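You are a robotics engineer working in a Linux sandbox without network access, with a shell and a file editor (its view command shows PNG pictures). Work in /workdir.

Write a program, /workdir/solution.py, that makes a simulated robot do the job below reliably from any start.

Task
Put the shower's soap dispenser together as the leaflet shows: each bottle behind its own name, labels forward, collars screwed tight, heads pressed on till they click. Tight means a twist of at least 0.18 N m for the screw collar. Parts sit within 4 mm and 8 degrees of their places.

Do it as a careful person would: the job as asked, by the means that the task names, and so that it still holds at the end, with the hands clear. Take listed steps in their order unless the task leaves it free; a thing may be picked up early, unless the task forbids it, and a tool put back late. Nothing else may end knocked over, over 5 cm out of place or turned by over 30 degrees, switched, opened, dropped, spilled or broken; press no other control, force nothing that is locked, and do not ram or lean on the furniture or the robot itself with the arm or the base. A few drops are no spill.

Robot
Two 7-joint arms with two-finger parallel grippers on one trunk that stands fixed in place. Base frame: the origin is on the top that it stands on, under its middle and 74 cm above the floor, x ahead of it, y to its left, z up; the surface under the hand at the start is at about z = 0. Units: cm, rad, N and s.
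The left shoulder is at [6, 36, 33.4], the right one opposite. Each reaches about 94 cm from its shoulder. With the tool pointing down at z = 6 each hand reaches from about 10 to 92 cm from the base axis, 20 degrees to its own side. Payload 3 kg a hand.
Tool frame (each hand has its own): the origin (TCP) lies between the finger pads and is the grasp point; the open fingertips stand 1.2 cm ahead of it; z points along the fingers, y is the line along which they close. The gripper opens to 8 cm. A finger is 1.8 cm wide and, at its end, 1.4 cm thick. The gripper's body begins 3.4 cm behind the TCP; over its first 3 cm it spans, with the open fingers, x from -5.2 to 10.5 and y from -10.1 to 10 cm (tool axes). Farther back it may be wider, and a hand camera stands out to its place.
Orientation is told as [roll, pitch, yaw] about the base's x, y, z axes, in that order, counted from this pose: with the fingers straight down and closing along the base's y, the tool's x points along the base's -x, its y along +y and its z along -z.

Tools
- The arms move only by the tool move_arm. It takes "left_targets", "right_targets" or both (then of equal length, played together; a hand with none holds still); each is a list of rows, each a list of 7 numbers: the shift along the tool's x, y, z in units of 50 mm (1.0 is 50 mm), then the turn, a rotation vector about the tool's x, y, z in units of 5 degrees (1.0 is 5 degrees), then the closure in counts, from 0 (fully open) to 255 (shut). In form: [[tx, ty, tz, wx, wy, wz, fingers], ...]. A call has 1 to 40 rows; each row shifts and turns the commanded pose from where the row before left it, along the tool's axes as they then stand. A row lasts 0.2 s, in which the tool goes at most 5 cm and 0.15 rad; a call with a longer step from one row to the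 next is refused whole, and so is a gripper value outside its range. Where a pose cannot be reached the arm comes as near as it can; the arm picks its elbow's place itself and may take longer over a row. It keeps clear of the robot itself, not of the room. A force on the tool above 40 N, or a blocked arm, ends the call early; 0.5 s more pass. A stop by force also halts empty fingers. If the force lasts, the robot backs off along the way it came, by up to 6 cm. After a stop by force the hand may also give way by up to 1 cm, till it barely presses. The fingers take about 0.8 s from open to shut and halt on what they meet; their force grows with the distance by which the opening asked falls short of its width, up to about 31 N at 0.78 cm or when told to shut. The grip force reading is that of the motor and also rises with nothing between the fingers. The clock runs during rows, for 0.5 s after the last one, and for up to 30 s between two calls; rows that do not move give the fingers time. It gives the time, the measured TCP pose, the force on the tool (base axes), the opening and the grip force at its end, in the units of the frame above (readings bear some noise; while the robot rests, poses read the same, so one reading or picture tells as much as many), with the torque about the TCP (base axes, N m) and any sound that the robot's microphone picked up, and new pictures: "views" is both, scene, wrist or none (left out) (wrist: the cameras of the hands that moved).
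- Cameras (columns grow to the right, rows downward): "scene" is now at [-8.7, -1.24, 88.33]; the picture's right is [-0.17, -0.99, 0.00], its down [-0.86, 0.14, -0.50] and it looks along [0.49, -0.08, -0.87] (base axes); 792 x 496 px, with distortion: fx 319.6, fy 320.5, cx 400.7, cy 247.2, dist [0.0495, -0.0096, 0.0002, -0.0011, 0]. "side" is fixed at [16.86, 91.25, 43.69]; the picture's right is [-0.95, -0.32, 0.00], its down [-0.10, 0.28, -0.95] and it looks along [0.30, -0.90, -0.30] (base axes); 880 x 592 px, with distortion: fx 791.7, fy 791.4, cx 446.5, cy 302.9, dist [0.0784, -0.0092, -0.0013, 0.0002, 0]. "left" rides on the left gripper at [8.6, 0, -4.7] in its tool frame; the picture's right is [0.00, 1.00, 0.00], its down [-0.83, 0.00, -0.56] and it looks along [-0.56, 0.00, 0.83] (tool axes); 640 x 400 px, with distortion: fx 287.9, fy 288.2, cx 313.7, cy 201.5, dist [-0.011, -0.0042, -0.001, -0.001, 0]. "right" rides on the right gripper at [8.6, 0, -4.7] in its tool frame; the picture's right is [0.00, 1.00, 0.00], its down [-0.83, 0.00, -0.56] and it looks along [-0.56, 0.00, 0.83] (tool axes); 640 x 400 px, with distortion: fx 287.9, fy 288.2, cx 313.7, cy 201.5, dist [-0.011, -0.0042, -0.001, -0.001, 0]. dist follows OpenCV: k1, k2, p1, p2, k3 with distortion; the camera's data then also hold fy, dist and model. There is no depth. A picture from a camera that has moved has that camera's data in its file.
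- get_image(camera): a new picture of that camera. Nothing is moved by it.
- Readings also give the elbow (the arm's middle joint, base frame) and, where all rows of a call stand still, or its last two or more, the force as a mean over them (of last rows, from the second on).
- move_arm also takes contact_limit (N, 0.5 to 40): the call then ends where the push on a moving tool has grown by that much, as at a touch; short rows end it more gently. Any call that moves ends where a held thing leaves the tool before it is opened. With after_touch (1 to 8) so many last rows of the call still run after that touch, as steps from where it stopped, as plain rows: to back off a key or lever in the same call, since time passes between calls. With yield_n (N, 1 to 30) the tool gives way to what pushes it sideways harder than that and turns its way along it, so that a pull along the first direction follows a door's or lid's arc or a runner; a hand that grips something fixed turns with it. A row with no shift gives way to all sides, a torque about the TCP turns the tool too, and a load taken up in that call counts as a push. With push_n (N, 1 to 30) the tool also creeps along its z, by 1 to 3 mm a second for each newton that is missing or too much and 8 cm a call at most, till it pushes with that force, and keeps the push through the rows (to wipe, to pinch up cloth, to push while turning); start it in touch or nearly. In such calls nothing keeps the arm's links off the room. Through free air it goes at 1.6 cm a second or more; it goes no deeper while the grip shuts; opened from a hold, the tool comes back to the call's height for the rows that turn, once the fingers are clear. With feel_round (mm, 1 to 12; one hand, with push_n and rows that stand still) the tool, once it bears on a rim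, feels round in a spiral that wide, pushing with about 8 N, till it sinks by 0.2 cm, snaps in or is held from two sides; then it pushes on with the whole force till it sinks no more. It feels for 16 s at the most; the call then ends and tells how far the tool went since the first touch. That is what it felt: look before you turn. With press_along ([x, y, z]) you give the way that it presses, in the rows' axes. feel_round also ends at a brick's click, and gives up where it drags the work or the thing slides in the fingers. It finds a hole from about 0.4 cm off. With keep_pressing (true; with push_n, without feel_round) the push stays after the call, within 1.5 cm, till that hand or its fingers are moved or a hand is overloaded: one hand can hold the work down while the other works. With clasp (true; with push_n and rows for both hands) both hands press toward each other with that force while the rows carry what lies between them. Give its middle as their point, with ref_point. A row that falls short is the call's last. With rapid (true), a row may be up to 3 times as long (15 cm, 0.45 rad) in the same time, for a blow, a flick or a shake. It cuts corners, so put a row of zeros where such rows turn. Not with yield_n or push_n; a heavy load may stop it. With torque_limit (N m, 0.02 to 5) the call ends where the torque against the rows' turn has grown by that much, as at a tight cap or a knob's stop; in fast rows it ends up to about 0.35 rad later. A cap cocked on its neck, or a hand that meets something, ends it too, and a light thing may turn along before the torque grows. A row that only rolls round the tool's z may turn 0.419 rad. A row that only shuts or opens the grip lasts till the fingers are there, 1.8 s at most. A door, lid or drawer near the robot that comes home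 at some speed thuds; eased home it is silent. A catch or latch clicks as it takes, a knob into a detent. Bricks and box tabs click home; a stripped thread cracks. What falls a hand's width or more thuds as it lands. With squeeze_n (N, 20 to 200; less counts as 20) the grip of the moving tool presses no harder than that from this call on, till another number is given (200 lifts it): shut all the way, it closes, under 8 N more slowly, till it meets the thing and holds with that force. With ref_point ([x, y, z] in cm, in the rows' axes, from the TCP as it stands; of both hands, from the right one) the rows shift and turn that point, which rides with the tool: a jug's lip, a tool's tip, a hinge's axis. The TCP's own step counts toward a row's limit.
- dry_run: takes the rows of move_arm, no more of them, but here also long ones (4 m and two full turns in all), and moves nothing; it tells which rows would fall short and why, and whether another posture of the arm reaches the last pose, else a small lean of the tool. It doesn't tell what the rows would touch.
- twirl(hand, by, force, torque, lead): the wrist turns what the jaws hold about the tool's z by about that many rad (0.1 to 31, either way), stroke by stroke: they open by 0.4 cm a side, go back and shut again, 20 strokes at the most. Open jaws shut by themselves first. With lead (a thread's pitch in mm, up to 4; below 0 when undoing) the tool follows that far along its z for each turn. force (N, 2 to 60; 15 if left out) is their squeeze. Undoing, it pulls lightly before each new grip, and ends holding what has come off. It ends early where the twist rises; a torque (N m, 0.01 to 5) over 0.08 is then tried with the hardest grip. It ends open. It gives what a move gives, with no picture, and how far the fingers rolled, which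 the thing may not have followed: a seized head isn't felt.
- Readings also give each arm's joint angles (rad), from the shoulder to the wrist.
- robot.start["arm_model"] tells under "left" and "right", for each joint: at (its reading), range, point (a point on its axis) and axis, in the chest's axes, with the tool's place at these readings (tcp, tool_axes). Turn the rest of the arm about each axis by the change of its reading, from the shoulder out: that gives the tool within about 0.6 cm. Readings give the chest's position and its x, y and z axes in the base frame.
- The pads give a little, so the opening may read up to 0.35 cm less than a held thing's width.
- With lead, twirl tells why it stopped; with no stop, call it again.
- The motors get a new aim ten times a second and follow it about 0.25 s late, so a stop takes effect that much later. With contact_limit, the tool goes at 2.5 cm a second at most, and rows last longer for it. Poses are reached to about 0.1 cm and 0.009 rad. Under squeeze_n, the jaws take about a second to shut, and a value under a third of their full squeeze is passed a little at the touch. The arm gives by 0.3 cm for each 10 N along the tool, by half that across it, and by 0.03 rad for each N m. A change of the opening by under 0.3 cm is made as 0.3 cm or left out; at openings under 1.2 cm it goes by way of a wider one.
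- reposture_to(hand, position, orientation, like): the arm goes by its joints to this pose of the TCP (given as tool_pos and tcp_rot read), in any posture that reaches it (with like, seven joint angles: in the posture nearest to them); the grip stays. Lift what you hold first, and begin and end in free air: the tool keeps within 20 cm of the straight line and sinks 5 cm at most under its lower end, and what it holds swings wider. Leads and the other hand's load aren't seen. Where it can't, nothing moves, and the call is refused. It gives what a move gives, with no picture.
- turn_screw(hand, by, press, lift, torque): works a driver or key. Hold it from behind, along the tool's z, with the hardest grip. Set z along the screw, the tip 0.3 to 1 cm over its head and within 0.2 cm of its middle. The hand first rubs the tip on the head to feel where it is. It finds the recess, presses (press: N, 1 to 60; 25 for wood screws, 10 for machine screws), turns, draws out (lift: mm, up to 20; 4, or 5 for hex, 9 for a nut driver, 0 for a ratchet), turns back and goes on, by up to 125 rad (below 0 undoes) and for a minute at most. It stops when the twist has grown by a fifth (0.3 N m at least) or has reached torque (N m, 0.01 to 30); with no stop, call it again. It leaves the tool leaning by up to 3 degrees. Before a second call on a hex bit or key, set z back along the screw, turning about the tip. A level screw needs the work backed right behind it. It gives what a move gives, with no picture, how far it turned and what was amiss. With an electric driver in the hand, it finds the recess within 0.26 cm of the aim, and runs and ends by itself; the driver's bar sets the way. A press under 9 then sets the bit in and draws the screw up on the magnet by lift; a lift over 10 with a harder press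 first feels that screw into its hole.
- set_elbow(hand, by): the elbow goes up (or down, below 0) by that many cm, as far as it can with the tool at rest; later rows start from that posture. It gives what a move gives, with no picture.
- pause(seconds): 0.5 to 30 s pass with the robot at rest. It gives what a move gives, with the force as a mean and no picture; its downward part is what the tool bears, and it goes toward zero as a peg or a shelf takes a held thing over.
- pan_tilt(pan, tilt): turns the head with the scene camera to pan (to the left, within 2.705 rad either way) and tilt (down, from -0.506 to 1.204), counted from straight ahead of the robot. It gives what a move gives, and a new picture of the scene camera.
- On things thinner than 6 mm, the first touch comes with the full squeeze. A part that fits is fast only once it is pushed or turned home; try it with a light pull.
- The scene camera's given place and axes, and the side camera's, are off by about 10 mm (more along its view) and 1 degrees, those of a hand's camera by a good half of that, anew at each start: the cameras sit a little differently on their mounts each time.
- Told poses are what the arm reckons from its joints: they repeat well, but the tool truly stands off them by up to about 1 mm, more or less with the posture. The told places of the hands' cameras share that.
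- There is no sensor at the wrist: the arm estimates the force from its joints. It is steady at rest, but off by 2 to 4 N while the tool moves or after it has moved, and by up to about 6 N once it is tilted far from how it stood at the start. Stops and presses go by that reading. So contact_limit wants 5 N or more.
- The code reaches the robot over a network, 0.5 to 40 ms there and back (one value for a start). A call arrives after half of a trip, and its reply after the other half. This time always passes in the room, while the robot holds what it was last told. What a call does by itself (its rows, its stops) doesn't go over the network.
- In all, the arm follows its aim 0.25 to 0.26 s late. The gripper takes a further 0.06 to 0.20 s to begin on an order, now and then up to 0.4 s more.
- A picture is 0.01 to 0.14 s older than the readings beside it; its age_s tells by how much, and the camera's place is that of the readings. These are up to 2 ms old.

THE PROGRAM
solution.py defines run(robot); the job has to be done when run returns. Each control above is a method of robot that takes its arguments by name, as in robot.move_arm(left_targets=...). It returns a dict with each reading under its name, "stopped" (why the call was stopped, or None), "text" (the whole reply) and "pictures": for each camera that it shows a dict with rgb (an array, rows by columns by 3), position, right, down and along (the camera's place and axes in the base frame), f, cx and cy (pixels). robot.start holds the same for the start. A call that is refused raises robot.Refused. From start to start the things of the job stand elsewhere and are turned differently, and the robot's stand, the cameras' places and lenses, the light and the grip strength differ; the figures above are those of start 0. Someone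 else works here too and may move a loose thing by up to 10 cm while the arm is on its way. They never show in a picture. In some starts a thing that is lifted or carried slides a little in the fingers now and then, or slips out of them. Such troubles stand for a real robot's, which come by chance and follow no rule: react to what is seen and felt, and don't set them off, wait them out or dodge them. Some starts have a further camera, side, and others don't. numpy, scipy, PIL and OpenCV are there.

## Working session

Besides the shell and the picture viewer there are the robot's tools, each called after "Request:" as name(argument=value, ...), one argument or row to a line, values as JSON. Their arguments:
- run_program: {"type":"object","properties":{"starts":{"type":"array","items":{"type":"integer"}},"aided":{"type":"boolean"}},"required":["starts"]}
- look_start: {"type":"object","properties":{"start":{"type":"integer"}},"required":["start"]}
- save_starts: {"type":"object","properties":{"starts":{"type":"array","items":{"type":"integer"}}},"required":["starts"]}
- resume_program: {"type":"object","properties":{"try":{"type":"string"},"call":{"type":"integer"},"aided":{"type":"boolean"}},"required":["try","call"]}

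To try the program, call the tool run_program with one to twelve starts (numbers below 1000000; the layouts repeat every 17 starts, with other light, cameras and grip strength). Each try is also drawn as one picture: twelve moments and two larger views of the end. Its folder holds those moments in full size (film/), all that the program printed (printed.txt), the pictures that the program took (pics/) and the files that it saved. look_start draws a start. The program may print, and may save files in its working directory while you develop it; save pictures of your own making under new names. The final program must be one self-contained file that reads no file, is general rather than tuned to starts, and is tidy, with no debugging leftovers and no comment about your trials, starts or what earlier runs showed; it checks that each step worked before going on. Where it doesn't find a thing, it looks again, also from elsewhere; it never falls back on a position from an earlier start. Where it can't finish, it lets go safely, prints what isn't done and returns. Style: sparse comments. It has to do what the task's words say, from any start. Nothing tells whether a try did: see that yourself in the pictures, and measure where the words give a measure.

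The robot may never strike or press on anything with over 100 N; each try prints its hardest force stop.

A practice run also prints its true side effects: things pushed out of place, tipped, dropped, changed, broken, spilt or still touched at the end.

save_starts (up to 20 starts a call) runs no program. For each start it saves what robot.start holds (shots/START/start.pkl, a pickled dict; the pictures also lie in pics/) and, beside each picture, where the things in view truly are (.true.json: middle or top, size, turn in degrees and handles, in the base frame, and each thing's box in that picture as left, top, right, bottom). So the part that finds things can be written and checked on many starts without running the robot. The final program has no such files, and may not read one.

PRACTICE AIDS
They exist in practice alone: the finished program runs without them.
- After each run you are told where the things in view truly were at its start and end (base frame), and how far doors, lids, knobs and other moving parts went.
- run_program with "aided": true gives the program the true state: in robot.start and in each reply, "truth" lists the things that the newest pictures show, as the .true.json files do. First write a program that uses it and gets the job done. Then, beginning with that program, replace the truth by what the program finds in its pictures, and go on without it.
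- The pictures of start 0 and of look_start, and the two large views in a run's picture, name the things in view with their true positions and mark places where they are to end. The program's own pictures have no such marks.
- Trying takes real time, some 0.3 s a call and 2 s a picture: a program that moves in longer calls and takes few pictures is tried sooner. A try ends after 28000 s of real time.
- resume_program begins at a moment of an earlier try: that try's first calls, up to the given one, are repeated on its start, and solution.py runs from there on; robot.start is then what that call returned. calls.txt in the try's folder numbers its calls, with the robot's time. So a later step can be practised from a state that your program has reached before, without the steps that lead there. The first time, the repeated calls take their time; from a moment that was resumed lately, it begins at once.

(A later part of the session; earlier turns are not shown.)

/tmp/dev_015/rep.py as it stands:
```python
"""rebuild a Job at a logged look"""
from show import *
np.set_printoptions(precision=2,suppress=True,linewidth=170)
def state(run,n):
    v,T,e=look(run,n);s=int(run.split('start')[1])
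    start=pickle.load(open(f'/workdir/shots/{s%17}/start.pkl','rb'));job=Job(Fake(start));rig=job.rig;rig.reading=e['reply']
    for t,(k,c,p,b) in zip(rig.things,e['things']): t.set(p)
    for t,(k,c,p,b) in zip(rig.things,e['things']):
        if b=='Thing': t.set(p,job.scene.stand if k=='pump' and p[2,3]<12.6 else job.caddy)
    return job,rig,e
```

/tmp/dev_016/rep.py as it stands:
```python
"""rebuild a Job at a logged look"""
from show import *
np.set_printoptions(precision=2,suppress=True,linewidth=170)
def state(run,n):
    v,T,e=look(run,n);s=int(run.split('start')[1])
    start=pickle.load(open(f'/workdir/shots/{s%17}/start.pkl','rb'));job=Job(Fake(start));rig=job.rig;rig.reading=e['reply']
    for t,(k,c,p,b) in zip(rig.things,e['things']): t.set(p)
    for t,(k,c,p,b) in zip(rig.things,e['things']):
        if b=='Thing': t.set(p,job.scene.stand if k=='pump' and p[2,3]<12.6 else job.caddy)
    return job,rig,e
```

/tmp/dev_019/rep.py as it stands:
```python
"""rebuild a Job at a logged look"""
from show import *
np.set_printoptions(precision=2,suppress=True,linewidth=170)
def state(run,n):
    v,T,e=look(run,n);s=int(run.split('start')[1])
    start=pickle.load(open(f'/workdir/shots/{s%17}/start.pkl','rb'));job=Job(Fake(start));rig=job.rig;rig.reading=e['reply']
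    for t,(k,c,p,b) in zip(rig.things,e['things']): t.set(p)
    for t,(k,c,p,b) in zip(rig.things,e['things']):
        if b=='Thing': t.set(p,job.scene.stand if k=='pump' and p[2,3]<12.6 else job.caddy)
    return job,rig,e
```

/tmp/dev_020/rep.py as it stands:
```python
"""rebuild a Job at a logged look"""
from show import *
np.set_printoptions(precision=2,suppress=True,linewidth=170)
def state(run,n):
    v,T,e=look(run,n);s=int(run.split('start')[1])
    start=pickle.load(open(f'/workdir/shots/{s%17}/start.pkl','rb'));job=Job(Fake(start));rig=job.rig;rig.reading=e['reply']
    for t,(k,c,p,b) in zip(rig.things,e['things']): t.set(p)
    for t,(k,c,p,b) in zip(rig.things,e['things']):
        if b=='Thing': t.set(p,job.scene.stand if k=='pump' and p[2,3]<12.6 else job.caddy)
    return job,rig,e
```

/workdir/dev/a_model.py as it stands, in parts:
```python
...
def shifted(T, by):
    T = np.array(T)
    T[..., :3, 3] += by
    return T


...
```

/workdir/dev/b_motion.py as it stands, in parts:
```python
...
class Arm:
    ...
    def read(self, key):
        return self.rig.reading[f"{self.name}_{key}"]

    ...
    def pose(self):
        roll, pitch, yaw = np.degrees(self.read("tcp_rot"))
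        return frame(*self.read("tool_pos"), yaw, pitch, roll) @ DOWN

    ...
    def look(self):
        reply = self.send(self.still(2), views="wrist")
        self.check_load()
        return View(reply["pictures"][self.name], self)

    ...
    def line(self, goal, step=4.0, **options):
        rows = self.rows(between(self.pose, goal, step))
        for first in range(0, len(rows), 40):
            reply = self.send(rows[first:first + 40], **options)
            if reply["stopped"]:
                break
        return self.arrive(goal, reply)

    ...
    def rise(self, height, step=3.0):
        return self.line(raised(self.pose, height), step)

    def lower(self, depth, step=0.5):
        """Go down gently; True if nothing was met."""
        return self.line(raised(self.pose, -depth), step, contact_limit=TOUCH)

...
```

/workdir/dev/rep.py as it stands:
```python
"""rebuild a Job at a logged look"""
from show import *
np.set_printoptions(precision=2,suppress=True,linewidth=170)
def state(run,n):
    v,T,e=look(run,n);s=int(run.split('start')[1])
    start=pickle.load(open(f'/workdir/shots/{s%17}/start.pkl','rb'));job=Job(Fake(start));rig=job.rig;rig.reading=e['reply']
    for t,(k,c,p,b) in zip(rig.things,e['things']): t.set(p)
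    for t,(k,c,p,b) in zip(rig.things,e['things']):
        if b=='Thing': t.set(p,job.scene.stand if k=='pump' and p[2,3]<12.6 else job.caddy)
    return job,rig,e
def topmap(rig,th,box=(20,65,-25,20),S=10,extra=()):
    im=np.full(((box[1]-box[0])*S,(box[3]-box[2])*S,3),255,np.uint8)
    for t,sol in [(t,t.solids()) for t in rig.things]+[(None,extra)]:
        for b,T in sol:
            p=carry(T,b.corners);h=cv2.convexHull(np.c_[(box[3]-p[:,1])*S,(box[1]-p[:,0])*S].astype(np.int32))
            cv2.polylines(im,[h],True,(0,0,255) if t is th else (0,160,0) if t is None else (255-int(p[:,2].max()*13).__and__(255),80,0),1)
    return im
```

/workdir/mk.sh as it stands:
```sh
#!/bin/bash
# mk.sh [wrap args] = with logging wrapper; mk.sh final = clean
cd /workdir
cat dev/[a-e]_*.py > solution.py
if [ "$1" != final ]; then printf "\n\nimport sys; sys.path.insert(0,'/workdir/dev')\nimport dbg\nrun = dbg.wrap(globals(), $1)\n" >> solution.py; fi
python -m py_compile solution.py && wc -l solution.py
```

```bash
cd /workdir && cat dev/t65.py; for a in 027_start35:481 027_start37:492 027_start38:421 027_start45:430; do r=${a%:*}; c=${a#*:}; echo == $a; awk -v c=$c '{match($0,/c[0-9]+\]/); n=substr($0,RSTART+1,RLENGTH-2)+0; if(n>=c-5 && n<=c+9) print}' runs/$r/log.txt | cut -c1-170; python dev/t65.py $a | cut -c1-260; done
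```

```text
import pickle,sys,numpy as np
for a in sys.argv[1:]:
  run,c=a.split(':');c=int(c)
  L=pickle.load(open(f'/workdir/runs/{run}/log.pkl','rb'));i=[k for k,e in enumerate(L) if e['call']==c][0]
  h=L[i]['hand'];p=L[i]['reply'][h+'_tool_pos'];print('==',run)
  for e in L[i-2:i+4]:
    print(e['call'],e['reply'][h+'_tool_pos'],e['reply'][h+'_contact_force'],e['reply'][h+'_torque'],[(t['name'].split()[-1],t['centre'],t['yaw'],t['tilt']) for t in e['reply'].get('truth',[]) if np.hypot(t['centre'][0]-p[0],t['centre'][1]-p[1])<2.5 and 'caddy' not in t['name']])
== 027_start35:481
[ 999.2 c476]     v115 turned head s0.51 n79 moved 0.04/0.2 err 0.00 -0.07 0.01 yaw -0.7 tilt 0/0.2
[ 999.2 c476]     v115 follow caddy s0.91 n195 moved 0.02/0.0 err 0.00 0.09 0.00 yaw 0.3 tilt 0/0.0
[ 999.2 c476]     v115 see_part pump s0.67 n27 moved 0.01/0.0 err -0.03 0.05 -0.00 yaw 0.3 tilt 0/0.0
[1001.4 c478]     v116 turned head s0.54 n81 moved 0.03/0.5 err 0.02 -0.02 0.01 yaw -0.9 tilt 1/0.4
[1001.4 c478]     v116 follow caddy s0.84 n251 moved 0.02/0.1 err 0.01 0.10 0.00 yaw 0.2 tilt 0/0.0
[1001.4 c478]     v116 see_part pump s0.62 n24 moved 0.03/0.0 err 0.00 0.08 -0.00 yaw 0.2 tilt 0/0.0
[1004.3 c480]   lowered head z 17.09 short 0.16 F [-1.4, -0.8, 3.9]
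[1005.2 c481]     v117 turned head s0.53 n77 moved 0.04/0.3 err -0.03 -0.08 -0.05 yaw -0.7 tilt 0/0.3
[1006.2 c482]   push z 17.04 F [-1.5, -1.3, 7.9]
[1007.2 c483]   push z 16.97 F [-2.6, -1.5, 11.6]
[1008.1 c484]   push z 16.89 F [-2.7, -0.7, 13.2]
[1009.0 c485]   push z 16.78 F [-3.7, 0.7, 16.1]
[1009.9 c486]    move_arm left stopped: None heard: snap [58.14, 2.73, 18.0] [-3.2, 0.4, 13.2] 2.05
[1009.9 c486]   push z 16.50 F [-3.2, 0.4, 13.2]
[1010.9 c487]   push z 16.50 F [-2.5, -0.7, 7.8]
[1010.9 c487] > release tcp z 18.00 over seat 0.05 tilt 0 floor 16.4
[1014.0 c490]     v118 inspect head s0.82 n94 moved 0.16/1.2 err -0.04 0.01 -0.05 yaw 0.4 tilt 0/0.0
[1014.0 c490]     v118 inspect head s0.85 n94 moved 0.18/0.8 err -0.06 -0.01 -0.00 yaw -0.1 tilt 0/0.3
[1014.0 c490] > take head left cost 2.9 at [ 16.7 -12.1   0. ] lean 0 tilt 0 rel 0 w 2.15 direct True
== 027_start35
476 [58.02, 2.81, 23.94] [0.2, 1.0, 0.6] [-0.04, -0.09, -0.13] [('bottle', [58.0, 2.8, 7.1], -180.0, 0), ('pump', [58.0, 2.8, 9.8], -29.0, 0), ('collar', [58.0, 2.8, 12.7], 120.0, 0), ('head', [58.0, 4.4, 23.5], -180.0, 0)]
478 [57.9, 2.85, 19.73] [-0.2, 1.3, 0.7] [0.12, -0.17, 0.04] [('bottle', [58.0, 2.8, 7.1], -180.0, 0), ('pump', [58.0, 2.8, 9.8], -29.0, 0), ('collar', [58.0, 2.8, 12.7], 120.0, 0), ('head', [57.9, 4.4, 19.3], -180.0, 1)]
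481 [58.08, 2.8, 18.59] [-1.6, -1.0, 4.1] [0.28, -0.33, 0.15] [('bottle', [58.1, 2.9, 7.1], 179.0, 1), ('pump', [58.1, 2.9, 9.8], -29.0, 1), ('collar', [58.1, 2.9, 12.8], 122.0, 1), ('head', [58.1, 4.4, 18.1], -180.0, 0)]
490 [58.03, 2.79, 23.59] [0.0, 1.9, 0.8] [-0.12, -0.11, -0.11] [('bottle', [57.9, 2.8, 7.1], 179.0, 0), ('pump', [57.9, 2.8, 9.8], -29.0, 0), ('collar', [57.9, 2.8, 12.7], 122.0, 0), ('head', [57.9, 4.3, 17.5], -180.0, 0)]
495 [16.51, -12.0, 14.95] [0.1, -0.6, 0.3] [0.06, -0.02, -0.05] [('bottle', [57.9, 2.8, 7.1], 179.0, 0), ('pump', [57.9, 2.8, 9.8], -29.0, 0), ('collar', [57.9, 2.8, 12.7], 122.0, 0), ('head', [57.9, 4.3, 17.5], -180.0, 0)]
499 [16.69, -12.06, 4.5] [-0.2, 0.7, 0.7] [-0.11, -0.1, 0.05] [('bottle', [57.9, 2.8, 7.1], 179.0, 0), ('pump', [57.9, 2.8, 9.8], -29.0, 0), ('collar', [57.9, 2.8, 12.7], 122.0, 0), ('head', [57.9, 4.3, 17.5], -180.0, 0)]
== 027_start37:492
[1037.2 c487]     v123 turned head s0.89 n28 moved 0.10/0.1 err -0.01 0.02 0.04 yaw -2.4 tilt 0/0.3
[1037.2 c487]     v123 follow caddy s0.78 n262 moved 0.03/0.0 err -0.07 0.12 0.00 yaw 0.3 tilt 0/0.0
[1037.2 c487]     v123 see_part pump s0.94 n25 moved 0.02/0.0 err 0.02 0.15 0.00 yaw 0.3 tilt 0/0.0
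[1039.6 c489]     v124 turned head s0.95 n28 moved 0.09/0.0 err 0.10 -0.01 0.05 yaw -3.0 tilt 0/0.4
[1039.6 c489]     v124 follow caddy s0.75 n230 moved 0.02/0.1 err -0.08 0.11 0.00 yaw 0.2 tilt 0/0.0
[1039.6 c489]     v124 see_part pump s0.81 n43 moved 0.02/0.0 err 0.02 0.16 0.00 yaw 0.2 tilt 0/0.0
[1043.0 c491]   lowered head z 17.14 short 0.21 F [-2.1, -1.7, 3.0]
[1043.9 c492]     v125 turned head s0.96 n28 moved 0.10/0.1 err 0.02 0.06 0.01 yaw -2.4 tilt 0/0.3
[1047.2 c495]   lowered head z 17.17 short 0.24 F [-0.1, 0.0, 2.8]
[1048.1 c496]     v126 turned head s0.89 n28 moved 0.11/0.0 err 0.06 -0.01 0.03 yaw -3.0 tilt 0/0.4
[1051.2 c499]   lowered head z 17.11 short 0.17 F [-1.2, 0.3, 2.7]
[1052.1 c500]     v127 turned head s0.92 n29 moved 0.07/0.0 err 0.06 0.06 -0.01 yaw -3.0 tilt 0/0.3
[1053.1 c501]   push z 17.02 F [-0.9, -0.5, 5.2]
== 027_start37
487 [45.06, 2.99, 23.98] [-1.9, -0.5, -2.3] [-0.14, -0.08, -0.04] [('bottle', [45.0, 2.9, 7.1], -7.0, 0), ('pump', [45.0, 2.9, 9.8], -72.0, 0), ('collar', [45.0, 2.9, 12.7], 123.0, 0), ('head', [44.9, 1.5, 23.5], -6.0, 0)]
489 [44.94, 3.06, 19.75] [-1.4, -0.3, 0.3] [-0.16, 0.05, -0.03] [('bottle', [45.0, 2.9, 7.1], -7.0, 0), ('pump', [45.0, 2.9, 9.8], -72.0, 0), ('collar', [45.0, 2.9, 12.7], 123.0, 0), ('head', [44.7, 1.6, 19.3], -6.0, 0)]
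492 [45.04, 3.02, 18.65] [-2.1, -1.8, 2.8] [0.14, -0.04, 0.0] [('bottle', [45.0, 3.0, 7.1], -9.0, 0), ('pump', [45.0, 3.0, 9.8], -72.0, 0), ('collar', [45.0, 3.0, 12.8], 124.0, 0), ('head', [44.9, 1.5, 18.2], -6.0, 0)]
496 [44.91, 3.13, 18.7] [-0.3, -0.3, 2.3] [-0.08, 0.1, -0.1] [('bottle', [45.0, 3.1, 7.1], -9.0, 1), ('pump', [44.9, 3.0, 9.8], -73.0, 1), ('collar', [44.9, 3.1, 12.8], 123.0, 1), ('head', [44.7, 1.7, 18.2], -6.0, 0)]
500 [45.1, 2.85, 18.63] [-1.1, 0.1, 2.8] [0.02, -0.02, -0.15] [('bottle', [45.1, 2.9, 7.1], -9.0, 0), ('pump', [45.0, 2.8, 9.8], -73.0, 0), ('collar', [45.1, 2.9, 12.7], 124.0, 0), ('head', [44.9, 1.3, 18.2], -6.0, 0)]
509 [45.07, 2.88, 23.67] [-1.6, -1.8, -1.0] [0.0, -0.01, -0.02] [('bottle', [45.1, 2.9, 7.1], -9.0, 0), ('pump', [45.0, 2.8, 9.8], -72.0, 0), ('collar', [45.1, 2.9, 12.7], 124.0, 0), ('head', [44.9, 1.3, 17.6], -6.0, 0)]
== 027_start38:421
[ 898.7 c416]     v104 turned head s0.81 n95 moved 0.05/0.3 err -0.01 0.00 0.04 yaw -1.0 tilt 0/0.3
[ 898.7 c416]     v104 follow caddy s0.90 n200 moved 0.04/0.0 err -0.05 -0.03 0.00 yaw 0.1 tilt 0/0.0
[ 898.7 c416]     v104 see_part pump s1.00 n10 moved 0.15/0.0 err -0.09 0.02 -0.00 yaw 0.1 tilt 0/0.0
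[ 900.8 c418]     v105 turned head s0.84 n95 moved 0.05/0.3 err -0.00 -0.05 0.02 yaw -1.0 tilt 0/0.1
[ 900.8 c418]     v105 follow caddy s0.86 n238 moved 0.02/0.1 err -0.04 -0.01 0.00 yaw 0.2 tilt 0/0.0
[ 900.8 c418]     v105 see_part pump s0.00 n0 moved 0.00/0.0 err -0.23 -0.01 -0.00 yaw 0.2 tilt 0/0.0
[ 903.7 c420]   lowered head z 17.09 short 0.16 F [0.9, -0.1, 1.5]
[ 904.6 c421]     v106 turned head s0.85 n95 moved 0.04/0.4 err -0.02 -0.02 0.02 yaw -1.1 tilt 1/0.1
[ 905.6 c422]   push z 16.96 F [-0.4, -1.1, 6.4]
[ 906.6 c423]   push z 16.91 F [0.0, -1.0, 10.2]
[ 907.5 c424]   push z 16.82 F [0.3, -2.1, 12.2]
[ 908.4 c425]   push z 16.70 F [-1.9, -2.2, 18.7]
[ 909.3 c426]    move_arm right stopped: None heard: snap [42.42, -7.17, 18.22] [0.5, -0.9, 14.5] 2.07
[ 909.3 c426]   push z 16.37 F [0.5, -0.9, 14.5]
[ 910.2 c427]   push z 16.38 F [1.1, -0.3, 5.6]
[ 910.2 c427] > release tcp z 18.23 over seat -0.07 tilt 0 floor 16.4
[ 913.6 c430]     v107 inspect head s0.91 n80 moved 0.10/0.1 err -0.05 0.01 0.15 yaw -0.7 tilt 1/0.0
[ 913.6 c430]     v107 inspect head s0.92 n80 moved 0.14/0.5 err -0.01 0.01 0.10 yaw -0.5 tilt 1/0.3
[ 913.6 c430] > take head right cost 5.6 at [ 27.9 -36.9   0. ] lean 30 tilt 0 rel 30 w 2.15 direct True
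== 027_start38
416 [42.24, -7.32, 24.25] [1.3, -1.4, -0.1] [-0.03, 0.14, 0.11] [('bottle', [42.4, -7.1, 7.1], -90.0, 0), ('pump', [42.4, -7.2, 9.8], -44.0, 0), ('collar', [42.4, -7.1, 12.7], 6.0, 0), ('head', [40.7, -7.3, 23.5], -89.0, 0)]
418 [42.17, -7.27, 20.14] [1.4, -1.5, -0.8] [0.02, 0.05, 0.23] [('bottle', [42.4, -7.1, 7.1], -90.0, 0), ('pump', [42.4, -7.2, 9.8], -44.0, 0), ('collar', [42.4, -7.1, 12.7], 6.0, 0), ('head', [40.6, -7.2, 19.4], -89.0, 0)]
421 [42.33, -7.22, 18.94] [0.9, -0.1, 1.6] [0.08, 0.1, 0.29] [('bottle', [42.2, -7.1, 7.1], -90.0, 0), ('pump', [42.2, -7.1, 9.8], -36.0, 0), ('collar', [42.2, -7.1, 12.8], 27.0, 0), ('head', [40.8, -7.2, 18.2], -89.0, 1)]
430 [42.26, -7.19, 23.97] [0.8, -2.6, 0.1] [0.24, 0.01, -0.02] [('bottle', [42.3, -7.1, 7.1], -90.0, 0), ('pump', [42.3, -7.1, 9.8], -36.0, 0), ('collar', [42.3, -7.1, 12.8], 27.0, 0), ('head', [40.8, -7.2, 17.4], -89.0, 1)]
434 [32.71, -37.1, 14.96] [1.2, 0.2, 0.3] [-0.05, 0.08, 0.2] [('bottle', [42.3, -7.1, 7.1], -90.0, 0), ('pump', [42.3, -7.1, 9.8], -36.0, 0), ('collar', [42.3, -7.1, 12.8], 27.0, 0), ('head', [40.8, -7.2, 17.4], -89.0, 1)]
438 [27.9, -36.98, 4.8] [1.5, -0.7, -0.3] [0.04, 0.15, 0.23] [('bottle', [42.3, -7.1, 7.1], -90.0, 0), ('pump', [42.3, -7.1, 9.8], -36.0, 0), ('collar', [42.3, -7.1, 12.8], 27.0, 0), ('head', [40.8, -7.2, 17.4], -89.0, 1)]
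== 027_start45:430
[ 934.1 c425]     v105 turned head s0.79 n102 moved 0.05/0.2 err -0.04 -0.02 0.02 yaw 0.8 tilt 0/0.3
[ 934.1 c425]     v105 follow caddy s0.81 n166 moved 0.04/0.0 err 0.00 -0.08 0.00 yaw -0.1 tilt 0/0.0
[ 934.1 c425]     v105 see_part pump s0.00 n0 moved 0.00/0.0 err -0.19 -0.14 -0.00 yaw -0.1 tilt 0/0.0
[ 936.3 c427]     v106 turned head s0.74 n103 moved 0.09/0.1 err -0.03 -0.08 -0.03 yaw 1.0 tilt 0/0.1
[ 936.3 c427]     v106 follow caddy s0.81 n192 moved 0.03/0.0 err -0.02 -0.10 0.00 yaw -0.1 tilt 0/0.0
[ 936.3 c427]     v106 see_part pump s0.00 n0 moved 0.00/0.0 err -0.21 -0.16 -0.00 yaw -0.1 tilt 0/0.0
[ 939.2 c429]   lowered head z 17.07 short 0.14 F [-0.8, 3.8, 3.7]
[ 940.1 c430]     v107 turned head s0.73 n103 moved 0.08/0.0 err 0.02 -0.04 -0.04 yaw 1.0 tilt 0/0.1
[ 941.1 c431]   push z 16.99 F [-0.1, 3.8, 7.9]
[ 942.0 c432]   push z 16.88 F [-1.1, 3.2, 11.4]
[ 942.9 c433]   push z 16.81 F [-1.0, 3.3, 13.0]
[ 943.8 c434]   push z 16.53 F [-1.3, 2.6, 13.5]
[ 944.7 c435]    move_arm right stopped: None heard: snap [58.91, -17.05, 18.16] [-2.8, 2.4, 19.0] 2.08
[ 944.7 c435]   push z 16.37 F [-2.8, 2.4, 19.0]
[ 945.8 c436]   push z 16.39 F [0.1, 2.4, 8.7]
[ 945.8 c436] > release tcp z 18.18 over seat -0.06 tilt 0 floor 16.4
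[ 948.9 c439]     v108 inspect head s0.80 n79 moved 0.13/0.4 err -0.03 -0.07 0.05 yaw 0.5 tilt 0/0.0
[ 948.9 c439]     v108 inspect head s0.83 n79 moved 0.15/0.3 err -0.01 -0.09 0.01 yaw 0.9 tilt 0/0.3
[ 948.9 c439] > take head right cost 14.9 at [ 14.1 -23.8   0. ] lean 45 tilt 0 rel 45 w 5.2 direct False
== 027_start45
425 [58.83, -17.06, 24.3] [-2.9, 4.0, -0.1] [-0.16, -0.45, -0.02] [('bottle', [58.9, -17.0, 7.1], -180.0, 0), ('pump', [58.9, -17.0, 9.8], -77.0, 0), ('head', [58.9, -15.6, 23.6], 178.0, 0), ('collar', [58.9, -17.0, 12.7], -168.0, 0)]
427 [58.66, -17.08, 19.97] [-1.5, 2.9, 0.9] [-0.14, -0.19, 0.15] [('bottle', [58.9, -17.0, 7.1], -180.0, 0), ('pump', [58.9, -17.0, 9.8], -77.0, 0), ('head', [58.7, -15.6, 19.2], 178.0, 0), ('collar', [58.9, -17.0, 12.7], -168.0, 0)]
430 [58.77, -17.04, 18.86] [-0.8, 3.9, 3.7] [-0.22, -0.26, 0.2] [('bottle', [58.8, -17.1, 7.1], 179.0, 0), ('pump', [58.8, -17.1, 9.8], -74.0, 0), ('head', [58.8, -15.6, 18.1], 178.0, 0), ('collar', [58.8, -17.1, 12.8], -163.0, 0)]
439 [58.74, -17.01, 23.89] [-1.0, 3.1, -0.4] [-0.08, -0.24, 0.07] [('bottle', [58.8, -17.1, 7.1], 179.0, 0), ('pump', [58.9, -17.1, 9.8], -74.0, 0), ('head', [58.9, -15.6, 17.4], 178.0, 0), ('collar', [58.8, -17.1, 12.8], -163.0, 0)]
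443 [14.82, -18.75, 15.09] [-1.7, 1.5, 3.3] [0.17, 0.01, 0.35] [('bottle', [58.8, -17.1, 7.1], 179.0, 0), ('pump', [58.9, -17.1, 9.8], -74.0, 0), ('head', [58.9, -15.6, 17.4], 178.0, 0), ('collar', [58.8, -17.1, 12.8], -163.0, 0)]
447 [12.88, -23.13, 4.85] [-1.7, 1.9, 1.3] [0.12, -0.03, 0.35] [('bottle', [58.8, -17.1, 7.1], 179.0, 0), ('pump', [58.9, -17.1, 9.8], -74.0, 0), ('head', [58.9, -15.6, 17.4], 178.0, 0), ('collar', [58.8, -17.1, 12.8], -163.0, 0)]
```

```bash
cd /workdir && diff runs/027_start38/solution.py runs/028_start42/solution.py | grep '^[<>]' | cut -c1-190 | head -70; for r in 027_start35 027_start37 027_start38 027_start45 028_start42; do echo == $r; grep 'TEXT twirl' runs/$r/log.txt | cut -c1-140; done
```

```text
< BOARD, UNDERSIDE = frame(y=-9.2, z=0.1, roll=60), frame(roll=180)
> BOARD, UNDERSIDE, SPOUT = frame(y=-9.2, z=0.1, roll=60), frame(roll=180), frame(z=1.68, roll=90)
<     "head": [disc(2.16, 0.0, 2.08, BLACK, bevel=0.08), Block(0.6, 3.1, 1.47, 2.02, BLACK, y=-2.5, radius=0.25, bevel=0.17),
<              disc(0.55, 1.05, 1.7, y=-3.85)],
>     "head": [disc(2.16, 0.0, 2.11, BLACK, bevel=0.08), disc(0.6, 0.9, 3.45, BLACK, base=SPOUT),
>              disc(0.6, -0.1, 0.69, BLACK, base=SPOUT @ frame(z=3.45, roll=55))],
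> CRUISES = (0, 14, 18, 22, 26, 30, 35, 40, 46, 52)
<     def aloft(self, T, height):
>     def aloft(self, T, height, slope=0.5):
<         return shifted(T, rise * UP + unit(way) * np.clip(spare, -rise / 2, rise / 2))
>         return shifted(T, rise * UP + unit(way) * np.clip(spare, -slope * rise, slope * rise))
<         for height in [height for height in (0, 14, 18, 22, 26, 30, 35, 40, 46) if height >= lowest] + [52]:
<             ends = np.array([self.aloft(self.pose, height), self.aloft(goal, height)])
>         for slope, height in product((0.5, 1.5), [height for height in CRUISES if height >= min(lowest, CRUISES[-1])]):
>             ends = np.array([self.aloft(self.pose, height, slope), self.aloft(goal, height, slope)])
<             keep &= ~hidden(points, 2 * points - eye, [solid for solid in others if solid[0].tint == block.tint], -0.05)
>             alike = [solid for solid in others if solid[0].tint == block.tint]
>             keep &= ~hidden(points, 2 * points - eye, alike, -0.05)
>             for other, T in alike:
>                 keep &= other.distance(T, points) > 0.02
> def merit(found):
>     return found.score * found.seen ** 0.15
> 
> 
<         self.rig, self.faced, self.decoys = rig, set(), []
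>         self.rig, self.faced, self.decoys, self.doubts = rig, set(), [], []
<     def candidates(self, thing, views, region, count, fallen=False):
>     def candidates(self, thing, views, region, count, fallen=False, grace=0.0):
<         for found in sorted(fits, key=lambda found: -found.score * found.seen ** 0.15)[:5 * fallen]:
>         for found in sorted(fits, key=merit, reverse=True)[:5 * fallen]:
<         fits = [found for found in fits if found.score > sure(thing, found.pose) and found.seen > 15 and self.borne(thing, found.pose)]
<         return sorted(fits, key=lambda found: -found.score * found.seen ** 0.15)
>         fits = [found for found in fits if found.score + grace > sure(thing, found.pose) and found.seen > 15]
>         return sorted((found for found in fits if self.borne(thing, found.pose)), key=merit, reverse=True)
<     def search(self, views, things, region=TABLE, fallen=False):
<         """Give a pose to each of these lost things that the views show."""
>     def search(self, views, things, region=TABLE, fallen=False, grace=0.0):
>         """Give a pose to each of these lost things that the views show. What scores within the grace is noted as a doubt."""
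<             for found in self.candidates(like[0], views, region, 3 if fallen else 4 + 2 * len(like), fallen):
>             for found in self.candidates(like[0], views, region, 3 if fallen else 4 + 2 * len(like), fallen, grace):
<                     like.pop(0).set(found.pose)
>                     if found.score > sure(like[0], found.pose):
>                         like.pop(0).set(found.pose)
>                     else:
>                         self.doubts.append((like[0], found))
<             self.search(views, [thing], around(middle, 8), fallen=True)
>             self.search(views, [thing], around(middle, 8), fallen=True, grace=0.12)
<         self.decoys = []
>         for thing, found in sorted(self.doubts, key=lambda doubt: -merit(doubt[1])):
>             if thing.pose is None:
>                 thing.set(found.pose)
>         self.decoys, self.doubts = [], []
<     def see_hold(self, arm, view, swung=False):
<         """Find how the thing sits in the fingers: as it was taken, unless it has clearly slid. True if it has tilted."""
>     def see_hold(self, arm, view, swung=False, borne=False):
>         """Find how the thing sits in the fingers: as it was taken, unless it has clearly slid. Tells how far it has tilted."""
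<         if found.score > 0.4:
<             sunk = (taken - found.pose)[2, 3]
>         sunk = (taken - found.pose)[2, 3]
>         tilt = tilt_of(inv(taken) @ found.pose) * (found is not firm)
>         if found.score > 0.4 and not (borne and sunk > 0.1 and tilt < 6):
<         return found is not firm and tilt_of(inv(taken) @ found.pose) > 6
>         return tilt
<         thing, entry, solids = arm.load, ENTRY[arm.load.kind] if base else 2.5, self.rig.solids(arm.load)
>         thing, entry, solids = arm.load, ENTRY[arm.load.kind] if base else 3.5, self.rig.solids(arm.load)
<             if self.see_hold(arm, view) and base:
>             if self.see_hold(arm, view) > (6 if base else 20):
<             tilted = self.see_hold(arm, arm.look())
>             tilted = self.see_hold(arm, arm.look(), borne=True) > 6
<         """True if the held thing is at one of the seats and let go, False if it is still held."""
== 027_start35
[ 618.6 c340]   TEXT twirl fingers rolled: 18.675 / strokes: 7 [[-0.082, 0.789, 0.726, 1.63, -0.625, 0.963, -3.405]]
[ 641.4 c341]   TEXT twirl fingers rolled: 0.209 / strokes: 2 / stopped: the twist at the wrist rose to the torque asked for [[0.276, 0.653,
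[ 759.4 c381]   TEXT twirl fingers rolled: 18.85 / strokes: 7 [[-0.204, 0.644, 0.833, 1.936, -0.635, 0.848, -3.491]]
[ 782.6 c382]   TEXT twirl fingers rolled: 0.559 / strokes: 2 / stopped: the twist at the wrist rose to the torque asked for [[0.171, 0.49, 
[ 903.6 c422]   TEXT twirl fingers rolled: 19.024 / strokes: 7 [[-0.314, 0.531, 0.958, 2.178, -0.646, 0.745, -3.56]]
[ 929.3 c424]   TEXT twirl fingers rolled: 0.96 / strokes: 2 / stopped: the twist at the wrist rose to the torque asked for [[0.038, 0.363, 
== 027_start37
[ 637.2 c349]   TEXT twirl fingers rolled: 18.151 / strokes: 7 [[0.353, 0.066, 0.435, 2.578, -0.073, 0.504, -3.173]]
[ 661.3 c350]   TEXT twirl fingers rolled: 1.1 / strokes: 2 / stopped: the twist at the wrist rose to the torque asked for [[0.422, 0.068, 0
[ 783.6 c390]   TEXT twirl fingers rolled: 18.5 / strokes: 7 [[-0.056, 0.283, 0.733, 2.354, -0.335, 0.595, -3.166]]
[ 805.5 c391]   TEXT twirl fingers rolled: 0.593 / strokes: 3 / stopped: the twist at the wrist rose to the torque asked for [[0.096, 0.251,
[ 931.0 c431]   TEXT twirl fingers rolled: 19.024 / strokes: 7 [[-0.234, 0.562, 0.894, 2.082, -0.637, 0.791, -3.574]]
[ 955.7 c432]   TEXT twirl fingers rolled: 0.785 / strokes: 2 / stopped: the twist at the wrist rose to the torque asked for [[0.117, 0.417,
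== 027_start38
[ 573.6 c304]   TEXT twirl fingers rolled: 18.186 / strokes: 8 / stopped: the twist at the wrist rose to the torque asked for [[0.023, 0.499
[ 697.1 c346]   TEXT twirl fingers rolled: 18.151 / strokes: 7 [[0.295, -0.009, 0.23, 2.672, -0.019, 0.471, 1.67]]
[ 720.6 c347]   TEXT twirl fingers rolled: 1.03 / strokes: 2 / stopped: the twist at the wrist rose to the torque asked for [[0.3, -0.007, 0
[ 845.6 c395]   TEXT twirl fingers rolled: 18.151 / strokes: 7 [[0.08, -0.094, 0.279, 2.758, 0.066, 0.49, 1.693]]
[ 868.4 c396]   TEXT twirl fingers rolled: 0.733 / strokes: 2 / stopped: the twist at the wrist rose to the torque asked for [[0.22, -0.091,
== 027_start45
[ 550.1 c287]   TEXT twirl fingers rolled: 18.675 / strokes: 7 [[0.651, 0.532, -0.375, 1.883, 0.257, 0.771, 2.072]]
[ 572.2 c288]   TEXT twirl fingers rolled: 0.384 / strokes: 2 / stopped: the twist at the wrist rose to the torque asked for [[0.197, 0.501,
[ 699.2 c331]   TEXT twirl fingers rolled: 18.5 / strokes: 7 [[0.351, 0.974, 0.665, 1.255, -0.62, 1.119, -3.293]]
[ 721.0 c332]   TEXT twirl fingers rolled: 0.663 / strokes: 2 / stopped: the twist at the wrist rose to the torque asked for [[0.59, 0.871, 
[ 846.6 c374]   TEXT twirl fingers rolled: 18.326 / strokes: 7 [[0.426, 0.159, -0.024, 2.429, 0.002, 0.562, 1.71]]
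[ 868.9 c375]   TEXT twirl fingers rolled: 0.733 / strokes: 2 / stopped: the twist at the wrist rose to the torque asked for [[0.19, 0.162, 
== 028_start42
[ 543.2 c287]   TEXT twirl fingers rolled: 17.977 / strokes: 7 [[0.372, 0.028, 0.298, 2.611, -0.026, 0.518, -3.15]]
[ 568.0 c288]   TEXT twirl fingers rolled: 1.117 / strokes: 3 / stopped: the twist at the wrist rose to the torque asked for [[0.387, 0.024,
[ 692.0 c328]   TEXT twirl fingers rolled: 18.326 / strokes: 7 [[0.014, 0.251, 0.709, 2.377, -0.325, 0.595, -3.222]]
[ 715.0 c329]   TEXT twirl fingers rolled: 0.698 / strokes: 3 / stopped: the twist at the wrist rose to the torque asked for [[0.096, 0.237,
[ 839.9 c369]   TEXT twirl fingers rolled: 18.85 / strokes: 7 [[-0.112, 0.583, 0.932, 2.087, -0.648, 0.791, -3.494]]
[ 863.3 c370]   TEXT twirl fingers rolled: 0.314 / strokes: 2 / stopped: the twist at the wrist rose to the torque asked for [[0.333, 0.398,
```

```bash
cd /workdir && cat dev/t66.py; grep -n twirl runs/031_start66/calls.txt | cut -c1-250; tail -70 runs/031_start66/calls.txt | head -5 | cut -c1-200; ls runs/031_start66 runs/031_start66/pics | tail -40 | tr '\n' ' '
```

```text
from rep import *
d=sys.argv[1];lo=int(sys.argv[2])
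for f in sorted(glob.glob(f'/workdir/runs/{d}/pics/*.json')):
    n=os.path.basename(f)
    if int(n[:3])<lo or 'true' in n: continue
    p=json.load(open(f));T=np.eye(4);T[:3,:3]=np.array([p[k] for k in('right','down','along')]).T;T[:3,3]=p['position'];t=T@inv(MOUNT)
    print(n[:9],t[:3,3],'lean',round(180-tilt_of(t)),'yaw',round(yaw_of(level(t))),end=' | ')
428:428 783.9 s twirl
429:429 806.1 s twirl
472:472 934.8 s twirl
473:473 960.0 s twirl
474:474 980.2 s twirl
536:536 1146.7 s twirl
537:537 1169.8 s twirl
607 1282.7 s move_arm
608 1283.7 s move_arm
609 1284.6 s move_arm
610 1285.5 s move_arm
611 1296.7 s move_arm
640_right.json 640_right.png 649_right.json 649_right.png 651_right.json 651_right.png 653_right.json 653_right.png 657_right.json 657_right.png 666_right.json 666_right.png 671_right.json 671_right.png 675_right.json 675_right.png 682_right.json 682_right.png 684_right.json 684_right.png 689_right.json 689_right.png 692_right.json 692_right.png 696_right.json 696_right.png 705_right.json 705_right.png 707_right.json 707_right.png 709_right.json 709_right.png 712_right.json 712_right.png 716_right.json 716_right.png 720_right.json 720_right.png 729_right.json 729_right.png 
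```

```bash
cd /workdir && cat > dev/x2.py <<'EOF'
rng=np.random.default_rng(1)
arm=rig.arms[1];arm.closure=255;T0=arm.pose;p=T0[:2,3]
def tru():
    return {t['name'].split()[-1]:t for t in rig.reading.get('truth',[]) if np.hypot(t['centre'][0]-p[0],t['centre'][1]-p[1])<2.5 and 'caddy' not in t['name']}
def say(tag):
    F=arm.read('contact_force');arm.look();T=tru()
    log(f"PRINT {tag} {arm.pose[:3,3].round(2)} F {F} rel {(T['collar']['yaw']-T['bottle']['yaw'])%360}",*[f"{n[:2]} {t['centre']} {t['yaw']:.0f}/{t['tilt']}" for n,t in T.items()])
say('start')
for n,off in enumerate([(0,0),(0,0),(.3,0),(0,0),(.4,0),(-.05,0),(.2,.25),(.2,-.25),(.2,.25),(.2,-.25),(.45,0),(0,0)]):
    if n: arm.line(shifted(T0,(*off,0)),1.0)
    arm.lower(1.315,0.2);say(f'in {off}')
    arm.rise(1.4,1.0)
say('end')
EOF
./mk.sh "resume=('027_start38',105,open('/workdir/dev/x2.py').read())"; sed -n 415,422p runs/027_start38/calls.txt
```

```text
1794 solution.py
415 897.8 s move_arm
416 898.7 s move_arm
417 899.9 s move_arm
418 900.8 s move_arm
419 901.8 s move_arm
420 903.7 s move_arm
421 904.6 s move_arm
422 905.6 s move_arm
```

Request:
resume_program(
  try="027_start38",
  call=419,
  aided=true,
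)

```text
start 38: the program ran to its end; ended at 966 s after 53 calls; force stops 0; side effects: pump head2 is still touched; picture: runs/037_start38/film.png
truly, at the start (base frame, cm): dispenser caddy middle [39.5, -15.0, 1.8], turned -90.0 degrees; drip tray middle [25.7, -17.1, 1.1], turned 86.0 degrees; green dispenser bottle middle [44.6, 14.6, 6.1], turned 123.0 degrees; dip pump middle [50.2, -35.8, 8.8], turned -95.0 degrees; orange dispenser bottle middle [36.4, 14.7, 6.1], turned -99.0 degrees; dip pump middle [49.7, -41.8, 8.8], turned -95.0 degrees; blue dispenser bottle middle [31.9, 5.4, 6.1], turned -58.0 degrees; dip pump middle [49.2, -47.8, 8.8], turned -95.0 degrees; screw collar middle [32.8, -31.9, 1.0], turned -3.0 degrees; pump head middle [21.5, -31.6, 1.1], turned -119.0 degrees; screw collar middle [40.7, -37.2, 1.0], turned 98.0 degrees; pump head middle [26.5, -37.4, 1.1], turned -73.0 degrees; screw collar middle [38.5, -44.1, 1.0], turned 94.0 degrees; pump head middle [26.7, -47.0, 1.1], turned -93.0 degrees; leaflet middle [64.4, 1.1, 13.3], turned -100.0 degrees; pump stand middle [49.7, -41.8, 6.1], turned -95.0 degrees
truly, at the end (base frame, cm): dispenser caddy middle [39.5, -15.0, 1.8], turned -90.0 degrees; drip tray middle [36.1, -14.9, 3.9], turned 90.0 degrees; green dispenser bottle middle [49.0, -21.0, 2.5], turned 20.0 degrees; dip pump middle [42.3, -22.8, 9.8], turned -73.0 degrees; orange dispenser bottle middle [42.3, -15.0, 7.1], turned -91.0 degrees; dip pump middle [42.3, -15.0, 9.8], turned -64.0 degrees; blue dispenser bottle middle [42.3, -22.8, 7.1], turned -90.0 degrees; dip pump middle [49.2, -23.7, 2.4], turned 5.0 degrees; screw collar middle [49.4, -26.6, 2.5], turned 5.0 degrees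; pump head middle [21.5, -31.6, 1.1], turned -119.0 degrees; screw collar middle [42.3, -15.0, 12.7], turned 122.0 degrees; pump head middle [26.5, -37.4, 1.1], turned -73.0 degrees; screw collar middle [42.3, -22.8, 12.7], turned 121.0 degrees; pump head middle [19.4, -87.1, 43.5], turned -151.0 degrees
```

```bash
cd /workdir && grep PRINT runs/037_start38/log.txt | cut -c1-260
```

```text
[ 902.9 c1] PRINT start [42.29 -7.23 20.06] F [0.9, -0.2, -0.5] rel 96.0 bo [42.4, -7.1, 7.1] -90/0 pu [42.4, -7.2, 9.8] -44/0 co [42.4, -7.1, 12.7] 6/0 he [40.7, -7.2, 19.3] -89/0
[ 905.8 c3] PRINT in (0, 0) [42.35 -7.23 18.91] F [1.1, -1.4, 1.6] rel 97.0 bo [42.2, -7.1, 7.1] -90/0 pu [42.2, -7.2, 9.8] -43/0 co [42.2, -7.1, 12.7] 7/0 he [40.8, -7.2, 18.1] -89/0
[ 910.7 c7] PRINT in (0, 0) [42.24 -7.22 18.91] F [1.5, -1.4, 1.0] rel 97.0 bo [42.2, -7.1, 7.1] -90/1 pu [42.2, -7.2, 9.8] -43/1 co [42.2, -7.1, 12.8] 7/1 he [40.7, -7.2, 18.1] -89/0
[ 915.4 c11] PRINT in (0.3, 0) [42.63 -7.21 18.9 ] F [1.7, -1.7, 0.1] rel 97.0 bo [42.4, -7.1, 7.1] -90/1 pu [42.5, -7.2, 9.8] -43/1 co [42.5, -7.1, 12.8] 7/1 he [41.0, -7.1, 18.1] -89/0
[ 919.9 c15] PRINT in (0, 0) [42.37 -7.26 18.88] F [2.0, -1.7, 4.1] rel 97.0 bo [42.3, -7.2, 7.1] -90/0 pu [42.3, -7.2, 9.8] -44/0 co [42.3, -7.1, 12.8] 7/0 he [40.8, -7.2, 18.1] -89/0
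[ 924.6 c19] PRINT in (0.4, 0) [42.75 -7.14 18.91] F [0.6, -1.6, 0.7] rel 97.0 bo [42.5, -7.1, 7.2] -90/1 pu [42.5, -7.1, 9.8] -43/1 co [42.6, -7.1, 12.8] 7/1 he [41.2, -7.1, 18.1] -89/0
[ 929.3 c23] PRINT in (-0.05, 0) [42.19 -7.19 18.93] F [1.3, -0.9, -0.1] rel 97.0 bo [42.2, -7.1, 7.1] -90/1 pu [42.2, -7.2, 9.8] -43/1 co [42.1, -7.1, 12.8] 7/1 he [40.6, -7.2, 18.1] -89/0
[ 934.1 c27] PRINT in (0.2, 0.25) [42.54 -6.94 18.92] F [1.2, -2.4, -0.6] rel 97.0 bo [42.4, -7.0, 7.1] -90/1 pu [42.4, -7.0, 9.8] -43/1 co [42.4, -6.9, 12.8] 7/1 he [40.9, -6.9, 18.1] -89/0
[ 938.8 c31] PRINT in (0.2, -0.25) [42.52 -7.47 18.89] F [0.6, -1.8, 0.1] rel 97.0 bo [42.4, -7.3, 7.1] -90/0 pu [42.4, -7.3, 9.8] -43/0 co [42.4, -7.3, 12.8] 7/0 he [40.9, -7.4, 18.1] -89/0
[ 943.3 c35] PRINT in (0.2, 0.25) [42.52 -6.95 18.91] F [0.1, -2.9, 2.8] rel 97.0 bo [42.4, -7.0, 7.1] -90/1 pu [42.4, -7.0, 9.8] -43/1 co [42.4, -6.9, 12.8] 7/1 he [40.9, -6.9, 18.1] -89/0
[ 947.8 c39] PRINT in (0.2, -0.25) [42.46 -7.42 18.88] F [2.4, -0.7, 4.2] rel 97.0 bo [42.3, -7.3, 7.1] -90/0 pu [42.4, -7.3, 9.8] -44/0 co [42.3, -7.3, 12.7] 7/0 he [40.9, -7.4, 18.1] -89/1
[ 952.5 c43] PRINT in (0.45, 0) [42.74 -7.2  18.89] F [1.2, 0.0, -1.2] rel 97.0 bo [42.4, -7.1, 7.2] -90/1 pu [42.5, -7.2, 9.8] -44/1 co [42.5, -7.1, 12.8] 7/1 he [41.2, -7.1, 18.1] -89/0
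[ 957.0 c47] PRINT in (0, 0) [42.36 -7.24 18.85] F [0.2, -1.8, 4.3] rel 97.0 bo [42.3, -7.2, 7.1] -90/0 pu [42.3, -7.2, 9.8] -44/0 co [42.3, -7.1, 12.8] 7/0 he [40.8, -7.2, 18.1] -89/1
[ 958.8 c49] PRINT end [42.27 -7.24 20.05] F [1.9, 0.0, -1.6] rel 97.0 bo [42.2, -7.1, 8.3] -90/1 pu [42.2, -7.2, 11.0] -44/1 co [42.2, -7.1, 13.9] 7/1 he [40.7, -7.2, 19.3] -89/0
```

```bash
cd /workdir && cat > dev/x2.py <<'EOF'
self.leave=lambda:None
n=int(open('/workdir/dev/count').read());open('/workdir/dev/count','w').write(str(n+1))
arm=rig.arms[1];arm.closure=255;T0=arm.pose;p=T0[:2,3]
def tru():
    return {t['name'].split()[-1]:t for t in rig.reading.get('truth',[]) if np.hypot(t['centre'][0]-p[0],t['centre'][1]-p[1])<2.5 and 'caddy' not in t['name']}
def say(tag):
    F=arm.read('contact_force');arm.look();T=tru()
    log(f"PRINT {tag} {arm.pose[:3,3].round(2)} F {F} rel {(T['collar']['yaw']-T['bottle']['yaw'])%360}",*[f"{n[:2]} {t['centre']} {t['yaw']:.0f}/{t['tilt']}" for n,t in T.items()])
offs=[[(-.45,0),(-.35,0),(-.25,0),(-.15,0),(-.05,0)],[(.7,0),(.6,0),(.5,0),(.4,0),(.3,0)],[(.1,.6),(.1,.5),(.1,.4),(.1,.3),(.1,.2)],[(.1,-.5),(.1,-.4),(.1,-.3),(.1,-.2),(.1,-.1)]][n]
for off in offs:
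    arm.line(shifted(T0,(*off,0)),1.0)
    arm.lower(1.315,0.2);say(f'in {off}')
    arm.rise(1.4,1.0);say('   up')
    if tru()['bottle']['centre'][2]>7.6: break
EOF
echo 0 > dev/count; ./mk.sh "resume=('027_start38',105,open('/workdir/dev/x2.py').read())"; grep PRINT runs/036_start42/log.txt | cut -c1-200 | sed -n '1,34p'
```

```text
1794 solution.py
[ 891.9 c18] PRINT well 0 ref 186
[ 897.7 c23] PRINT off 0.0 dir 184 z 17.09 F [0.4, -1.3, 2.8] rel 186 bo [39.8, 9.0, 7.1] -65/0 co [39.8, 9.0, 12.7] 121/0
[ 904.5 c29] PRINT off 0.0 dir 342 z 17.10 F [1.4, 0.0, 2.4] rel 185 bo [39.8, 9.1, 7.1] -65/0 co [39.8, 9.1, 12.7] 120/0
[ 911.2 c35] PRINT off 0.0 dir 52 z 17.08 F [1.2, 0.6, 2.3] rel 185 bo [39.8, 9.0, 7.1] -65/0 co [39.8, 9.1, 12.7] 120/0
[ 917.9 c41] PRINT off 0.0 dir 342 z 17.08 F [0.8, -1.8, 1.4] rel 185 bo [39.8, 9.0, 7.1] -65/0 co [39.8, 9.0, 12.7] 120/0
[ 924.6 c47] PRINT off 0.1 dir 112 z 17.10 F [0.3, 0.3, 2.7] rel 186 bo [39.8, 9.1, 7.1] -66/0 co [39.8, 9.1, 12.7] 120/0
[ 931.4 c53] PRINT off 0.1 dir 152 z 17.12 F [1.2, 0.1, 1.7] rel 185 bo [39.8, 9.1, 7.1] -65/1 co [39.8, 9.1, 12.8] 120/1
[ 938.1 c59] PRINT off 0.1 dir 298 z 17.08 F [0.4, 0.4, 1.1] rel 186 bo [39.8, 9.0, 7.1] -66/0 co [39.8, 9.0, 12.8] 120/0
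[ 944.8 c65] PRINT off 0.1 dir 147 z 17.10 F [0.9, -1.4, 0.8] rel 186 bo [39.8, 9.1, 7.1] -65/0 co [39.7, 9.1, 12.8] 121/0
[ 951.6 c71] PRINT off 0.15 dir 198 z 17.09 F [0.9, -0.3, 1.9] rel 186 bo [39.8, 9.1, 7.1] -66/0 co [39.7, 9.1, 12.8] 120/0
[ 958.3 c77] PRINT off 0.15 dir 10 z 17.08 F [0.0, -1.3, 1.8] rel 185 bo [39.9, 9.1, 7.1] -65/0 co [40.0, 9.1, 12.8] 120/0
[ 965.0 c83] PRINT off 0.15 dir 271 z 17.10 F [0.0, 0.3, 1.3] rel 186 bo [39.8, 9.0, 7.1] -65/1 co [39.8, 9.0, 12.8] 121/1
[ 971.8 c89] PRINT off 0.15 dir 194 z 17.09 F [1.0, -0.4, 1.7] rel 186 bo [39.8, 9.0, 7.1] -65/0 co [39.7, 9.0, 12.8] 121/0
[ 978.5 c95] PRINT off 0.2 dir 119 z 17.09 F [0.6, -2.2, 2.7] rel 185 bo [39.8, 9.1, 7.1] -65/1 co [39.7, 9.2, 12.8] 120/1
[ 985.2 c101] PRINT off 0.2 dir 284 z 17.09 F [1.1, 0.5, 0.7] rel 185 bo [39.9, 9.0, 7.1] -65/0 co [39.9, 9.0, 12.8] 120/0
[ 991.9 c107] PRINT off 0.2 dir 109 z 17.11 F [0.2, -1.2, 1.5] rel 185 bo [39.8, 9.2, 7.1] -65/1 co [39.8, 9.2, 12.8] 120/1
[ 998.6 c113] PRINT off 0.2 dir 163 z 17.12 F [2.0, -1.0, 2.1] rel 185 bo [39.8, 9.1, 7.1] -65/1 co [39.7, 9.1, 12.8] 120/1
[1005.5 c119] PRINT off 0.25 dir 48 z 17.10 F [0.2, -1.0, 0.5] rel 186 bo [39.9, 9.1, 7.1] -66/1 co [39.9, 9.2, 12.8] 120/1
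[1012.2 c125] PRINT off 0.25 dir 145 z 17.08 F [0.5, -1.1, 2.4] rel 186 bo [39.8, 9.1, 7.1] -66/1 co [39.7, 9.2, 12.8] 120/1
[1019.0 c131] PRINT off 0.25 dir 73 z 17.09 F [2.8, -0.2, -0.8] rel 185 bo [39.9, 9.2, 7.1] -65/1 co [39.9, 9.3, 12.8] 120/1
[1025.7 c137] PRINT off 0.25 dir 94 z 17.07 F [0.3, -0.6, 2.3] rel 185 bo [39.8, 9.2, 7.1] -65/1 co [39.8, 9.3, 12.8] 120/1
[1031.7 c143] PRINT off 0.3 dir 270 z 18.95 F [0.9, -0.5, -0.4] rel 185 bo [39.9, 8.7, 9.7] -65/0 co [39.9, 8.7, 15.3] 120/0
[1038.4 c149] PRINT off 0.3 dir 101 z 16.89 F [0.3, -0.2, -0.6] rel 185 bo [39.8, 9.2, 7.6] -65/1 co [39.7, 9.3, 13.3] 120/1
[1045.1 c155] PRINT off 0.3 dir 175 z 16.93 F [0.0, 0.7, -1.9] rel 185 bo [39.6, 9.1, 7.7] -65/1 co [39.5, 9.1, 13.3] 120/1
[1051.0 c161] PRINT off 0.3 dir 353 z 18.91 F [0.9, -0.6, 0.4] rel 186 bo [40.3, 9.1, 9.6] -65/1 co [40.2, 9.1, 15.3] 121/1
[1056.7 c167] PRINT off 0.35 dir 346 z 18.90 F [-1.1, -0.1, -0.5] rel 186 bo [40.3, 9.2, 9.7] -65/1 co [40.2, 9.1, 15.3] 121/1
[1063.2 c173] PRINT off 0.35 dir 261 z 16.93 F [0.8, -0.7, -1.4] rel 185 bo [39.8, 9.0, 7.7] -65/1 co [39.8, 8.9, 13.3] 120/1
[1070.0 c179] PRINT off 0.35 dir 195 z 16.92 F [0.8, -0.8, -0.9] rel 186 bo [39.7, 9.1, 7.7] -65/1 co [39.6, 9.1, 13.4] 121/1
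[1076.8 c185] PRINT off 0.35 dir 100 z 16.90 F [0.6, -0.6, 0.2] rel 186 bo [39.8, 9.3, 7.7] -65/1 co [39.8, 9.4, 13.3] 121/1
[1083.5 c191] PRINT off 0.45 dir 58 z 16.98 F [0.1, -0.6, -2.9] rel 186 bo [39.9, 9.3, 7.7] -65/1 co [39.9, 9.4, 13.4] 121/1
[1089.4 c197] PRINT off 0.45 dir 349 z 18.93 F [0.2, -0.1, 0.5] rel 186 bo [40.1, 8.8, 9.7] -66/1 co [40.1, 8.9, 15.4] 120/1
[1095.1 c203] PRINT off 0.45 dir 186 z 18.85 F [0.4, -1.8, -0.4] rel 186 bo [39.1, 9.0, 9.7] -65/1 co [39.2, 9.0, 15.3] 121/1
[1101.7 c209] PRINT off 0.45 dir 42 z 16.90 F [1.0, -0.4, -0.4] rel 186 bo [39.9, 9.2, 7.7] -65/1 co [40.0, 9.3, 13.4] 121/1
[1111.1 c219] PRINT well 1 ref 190
```

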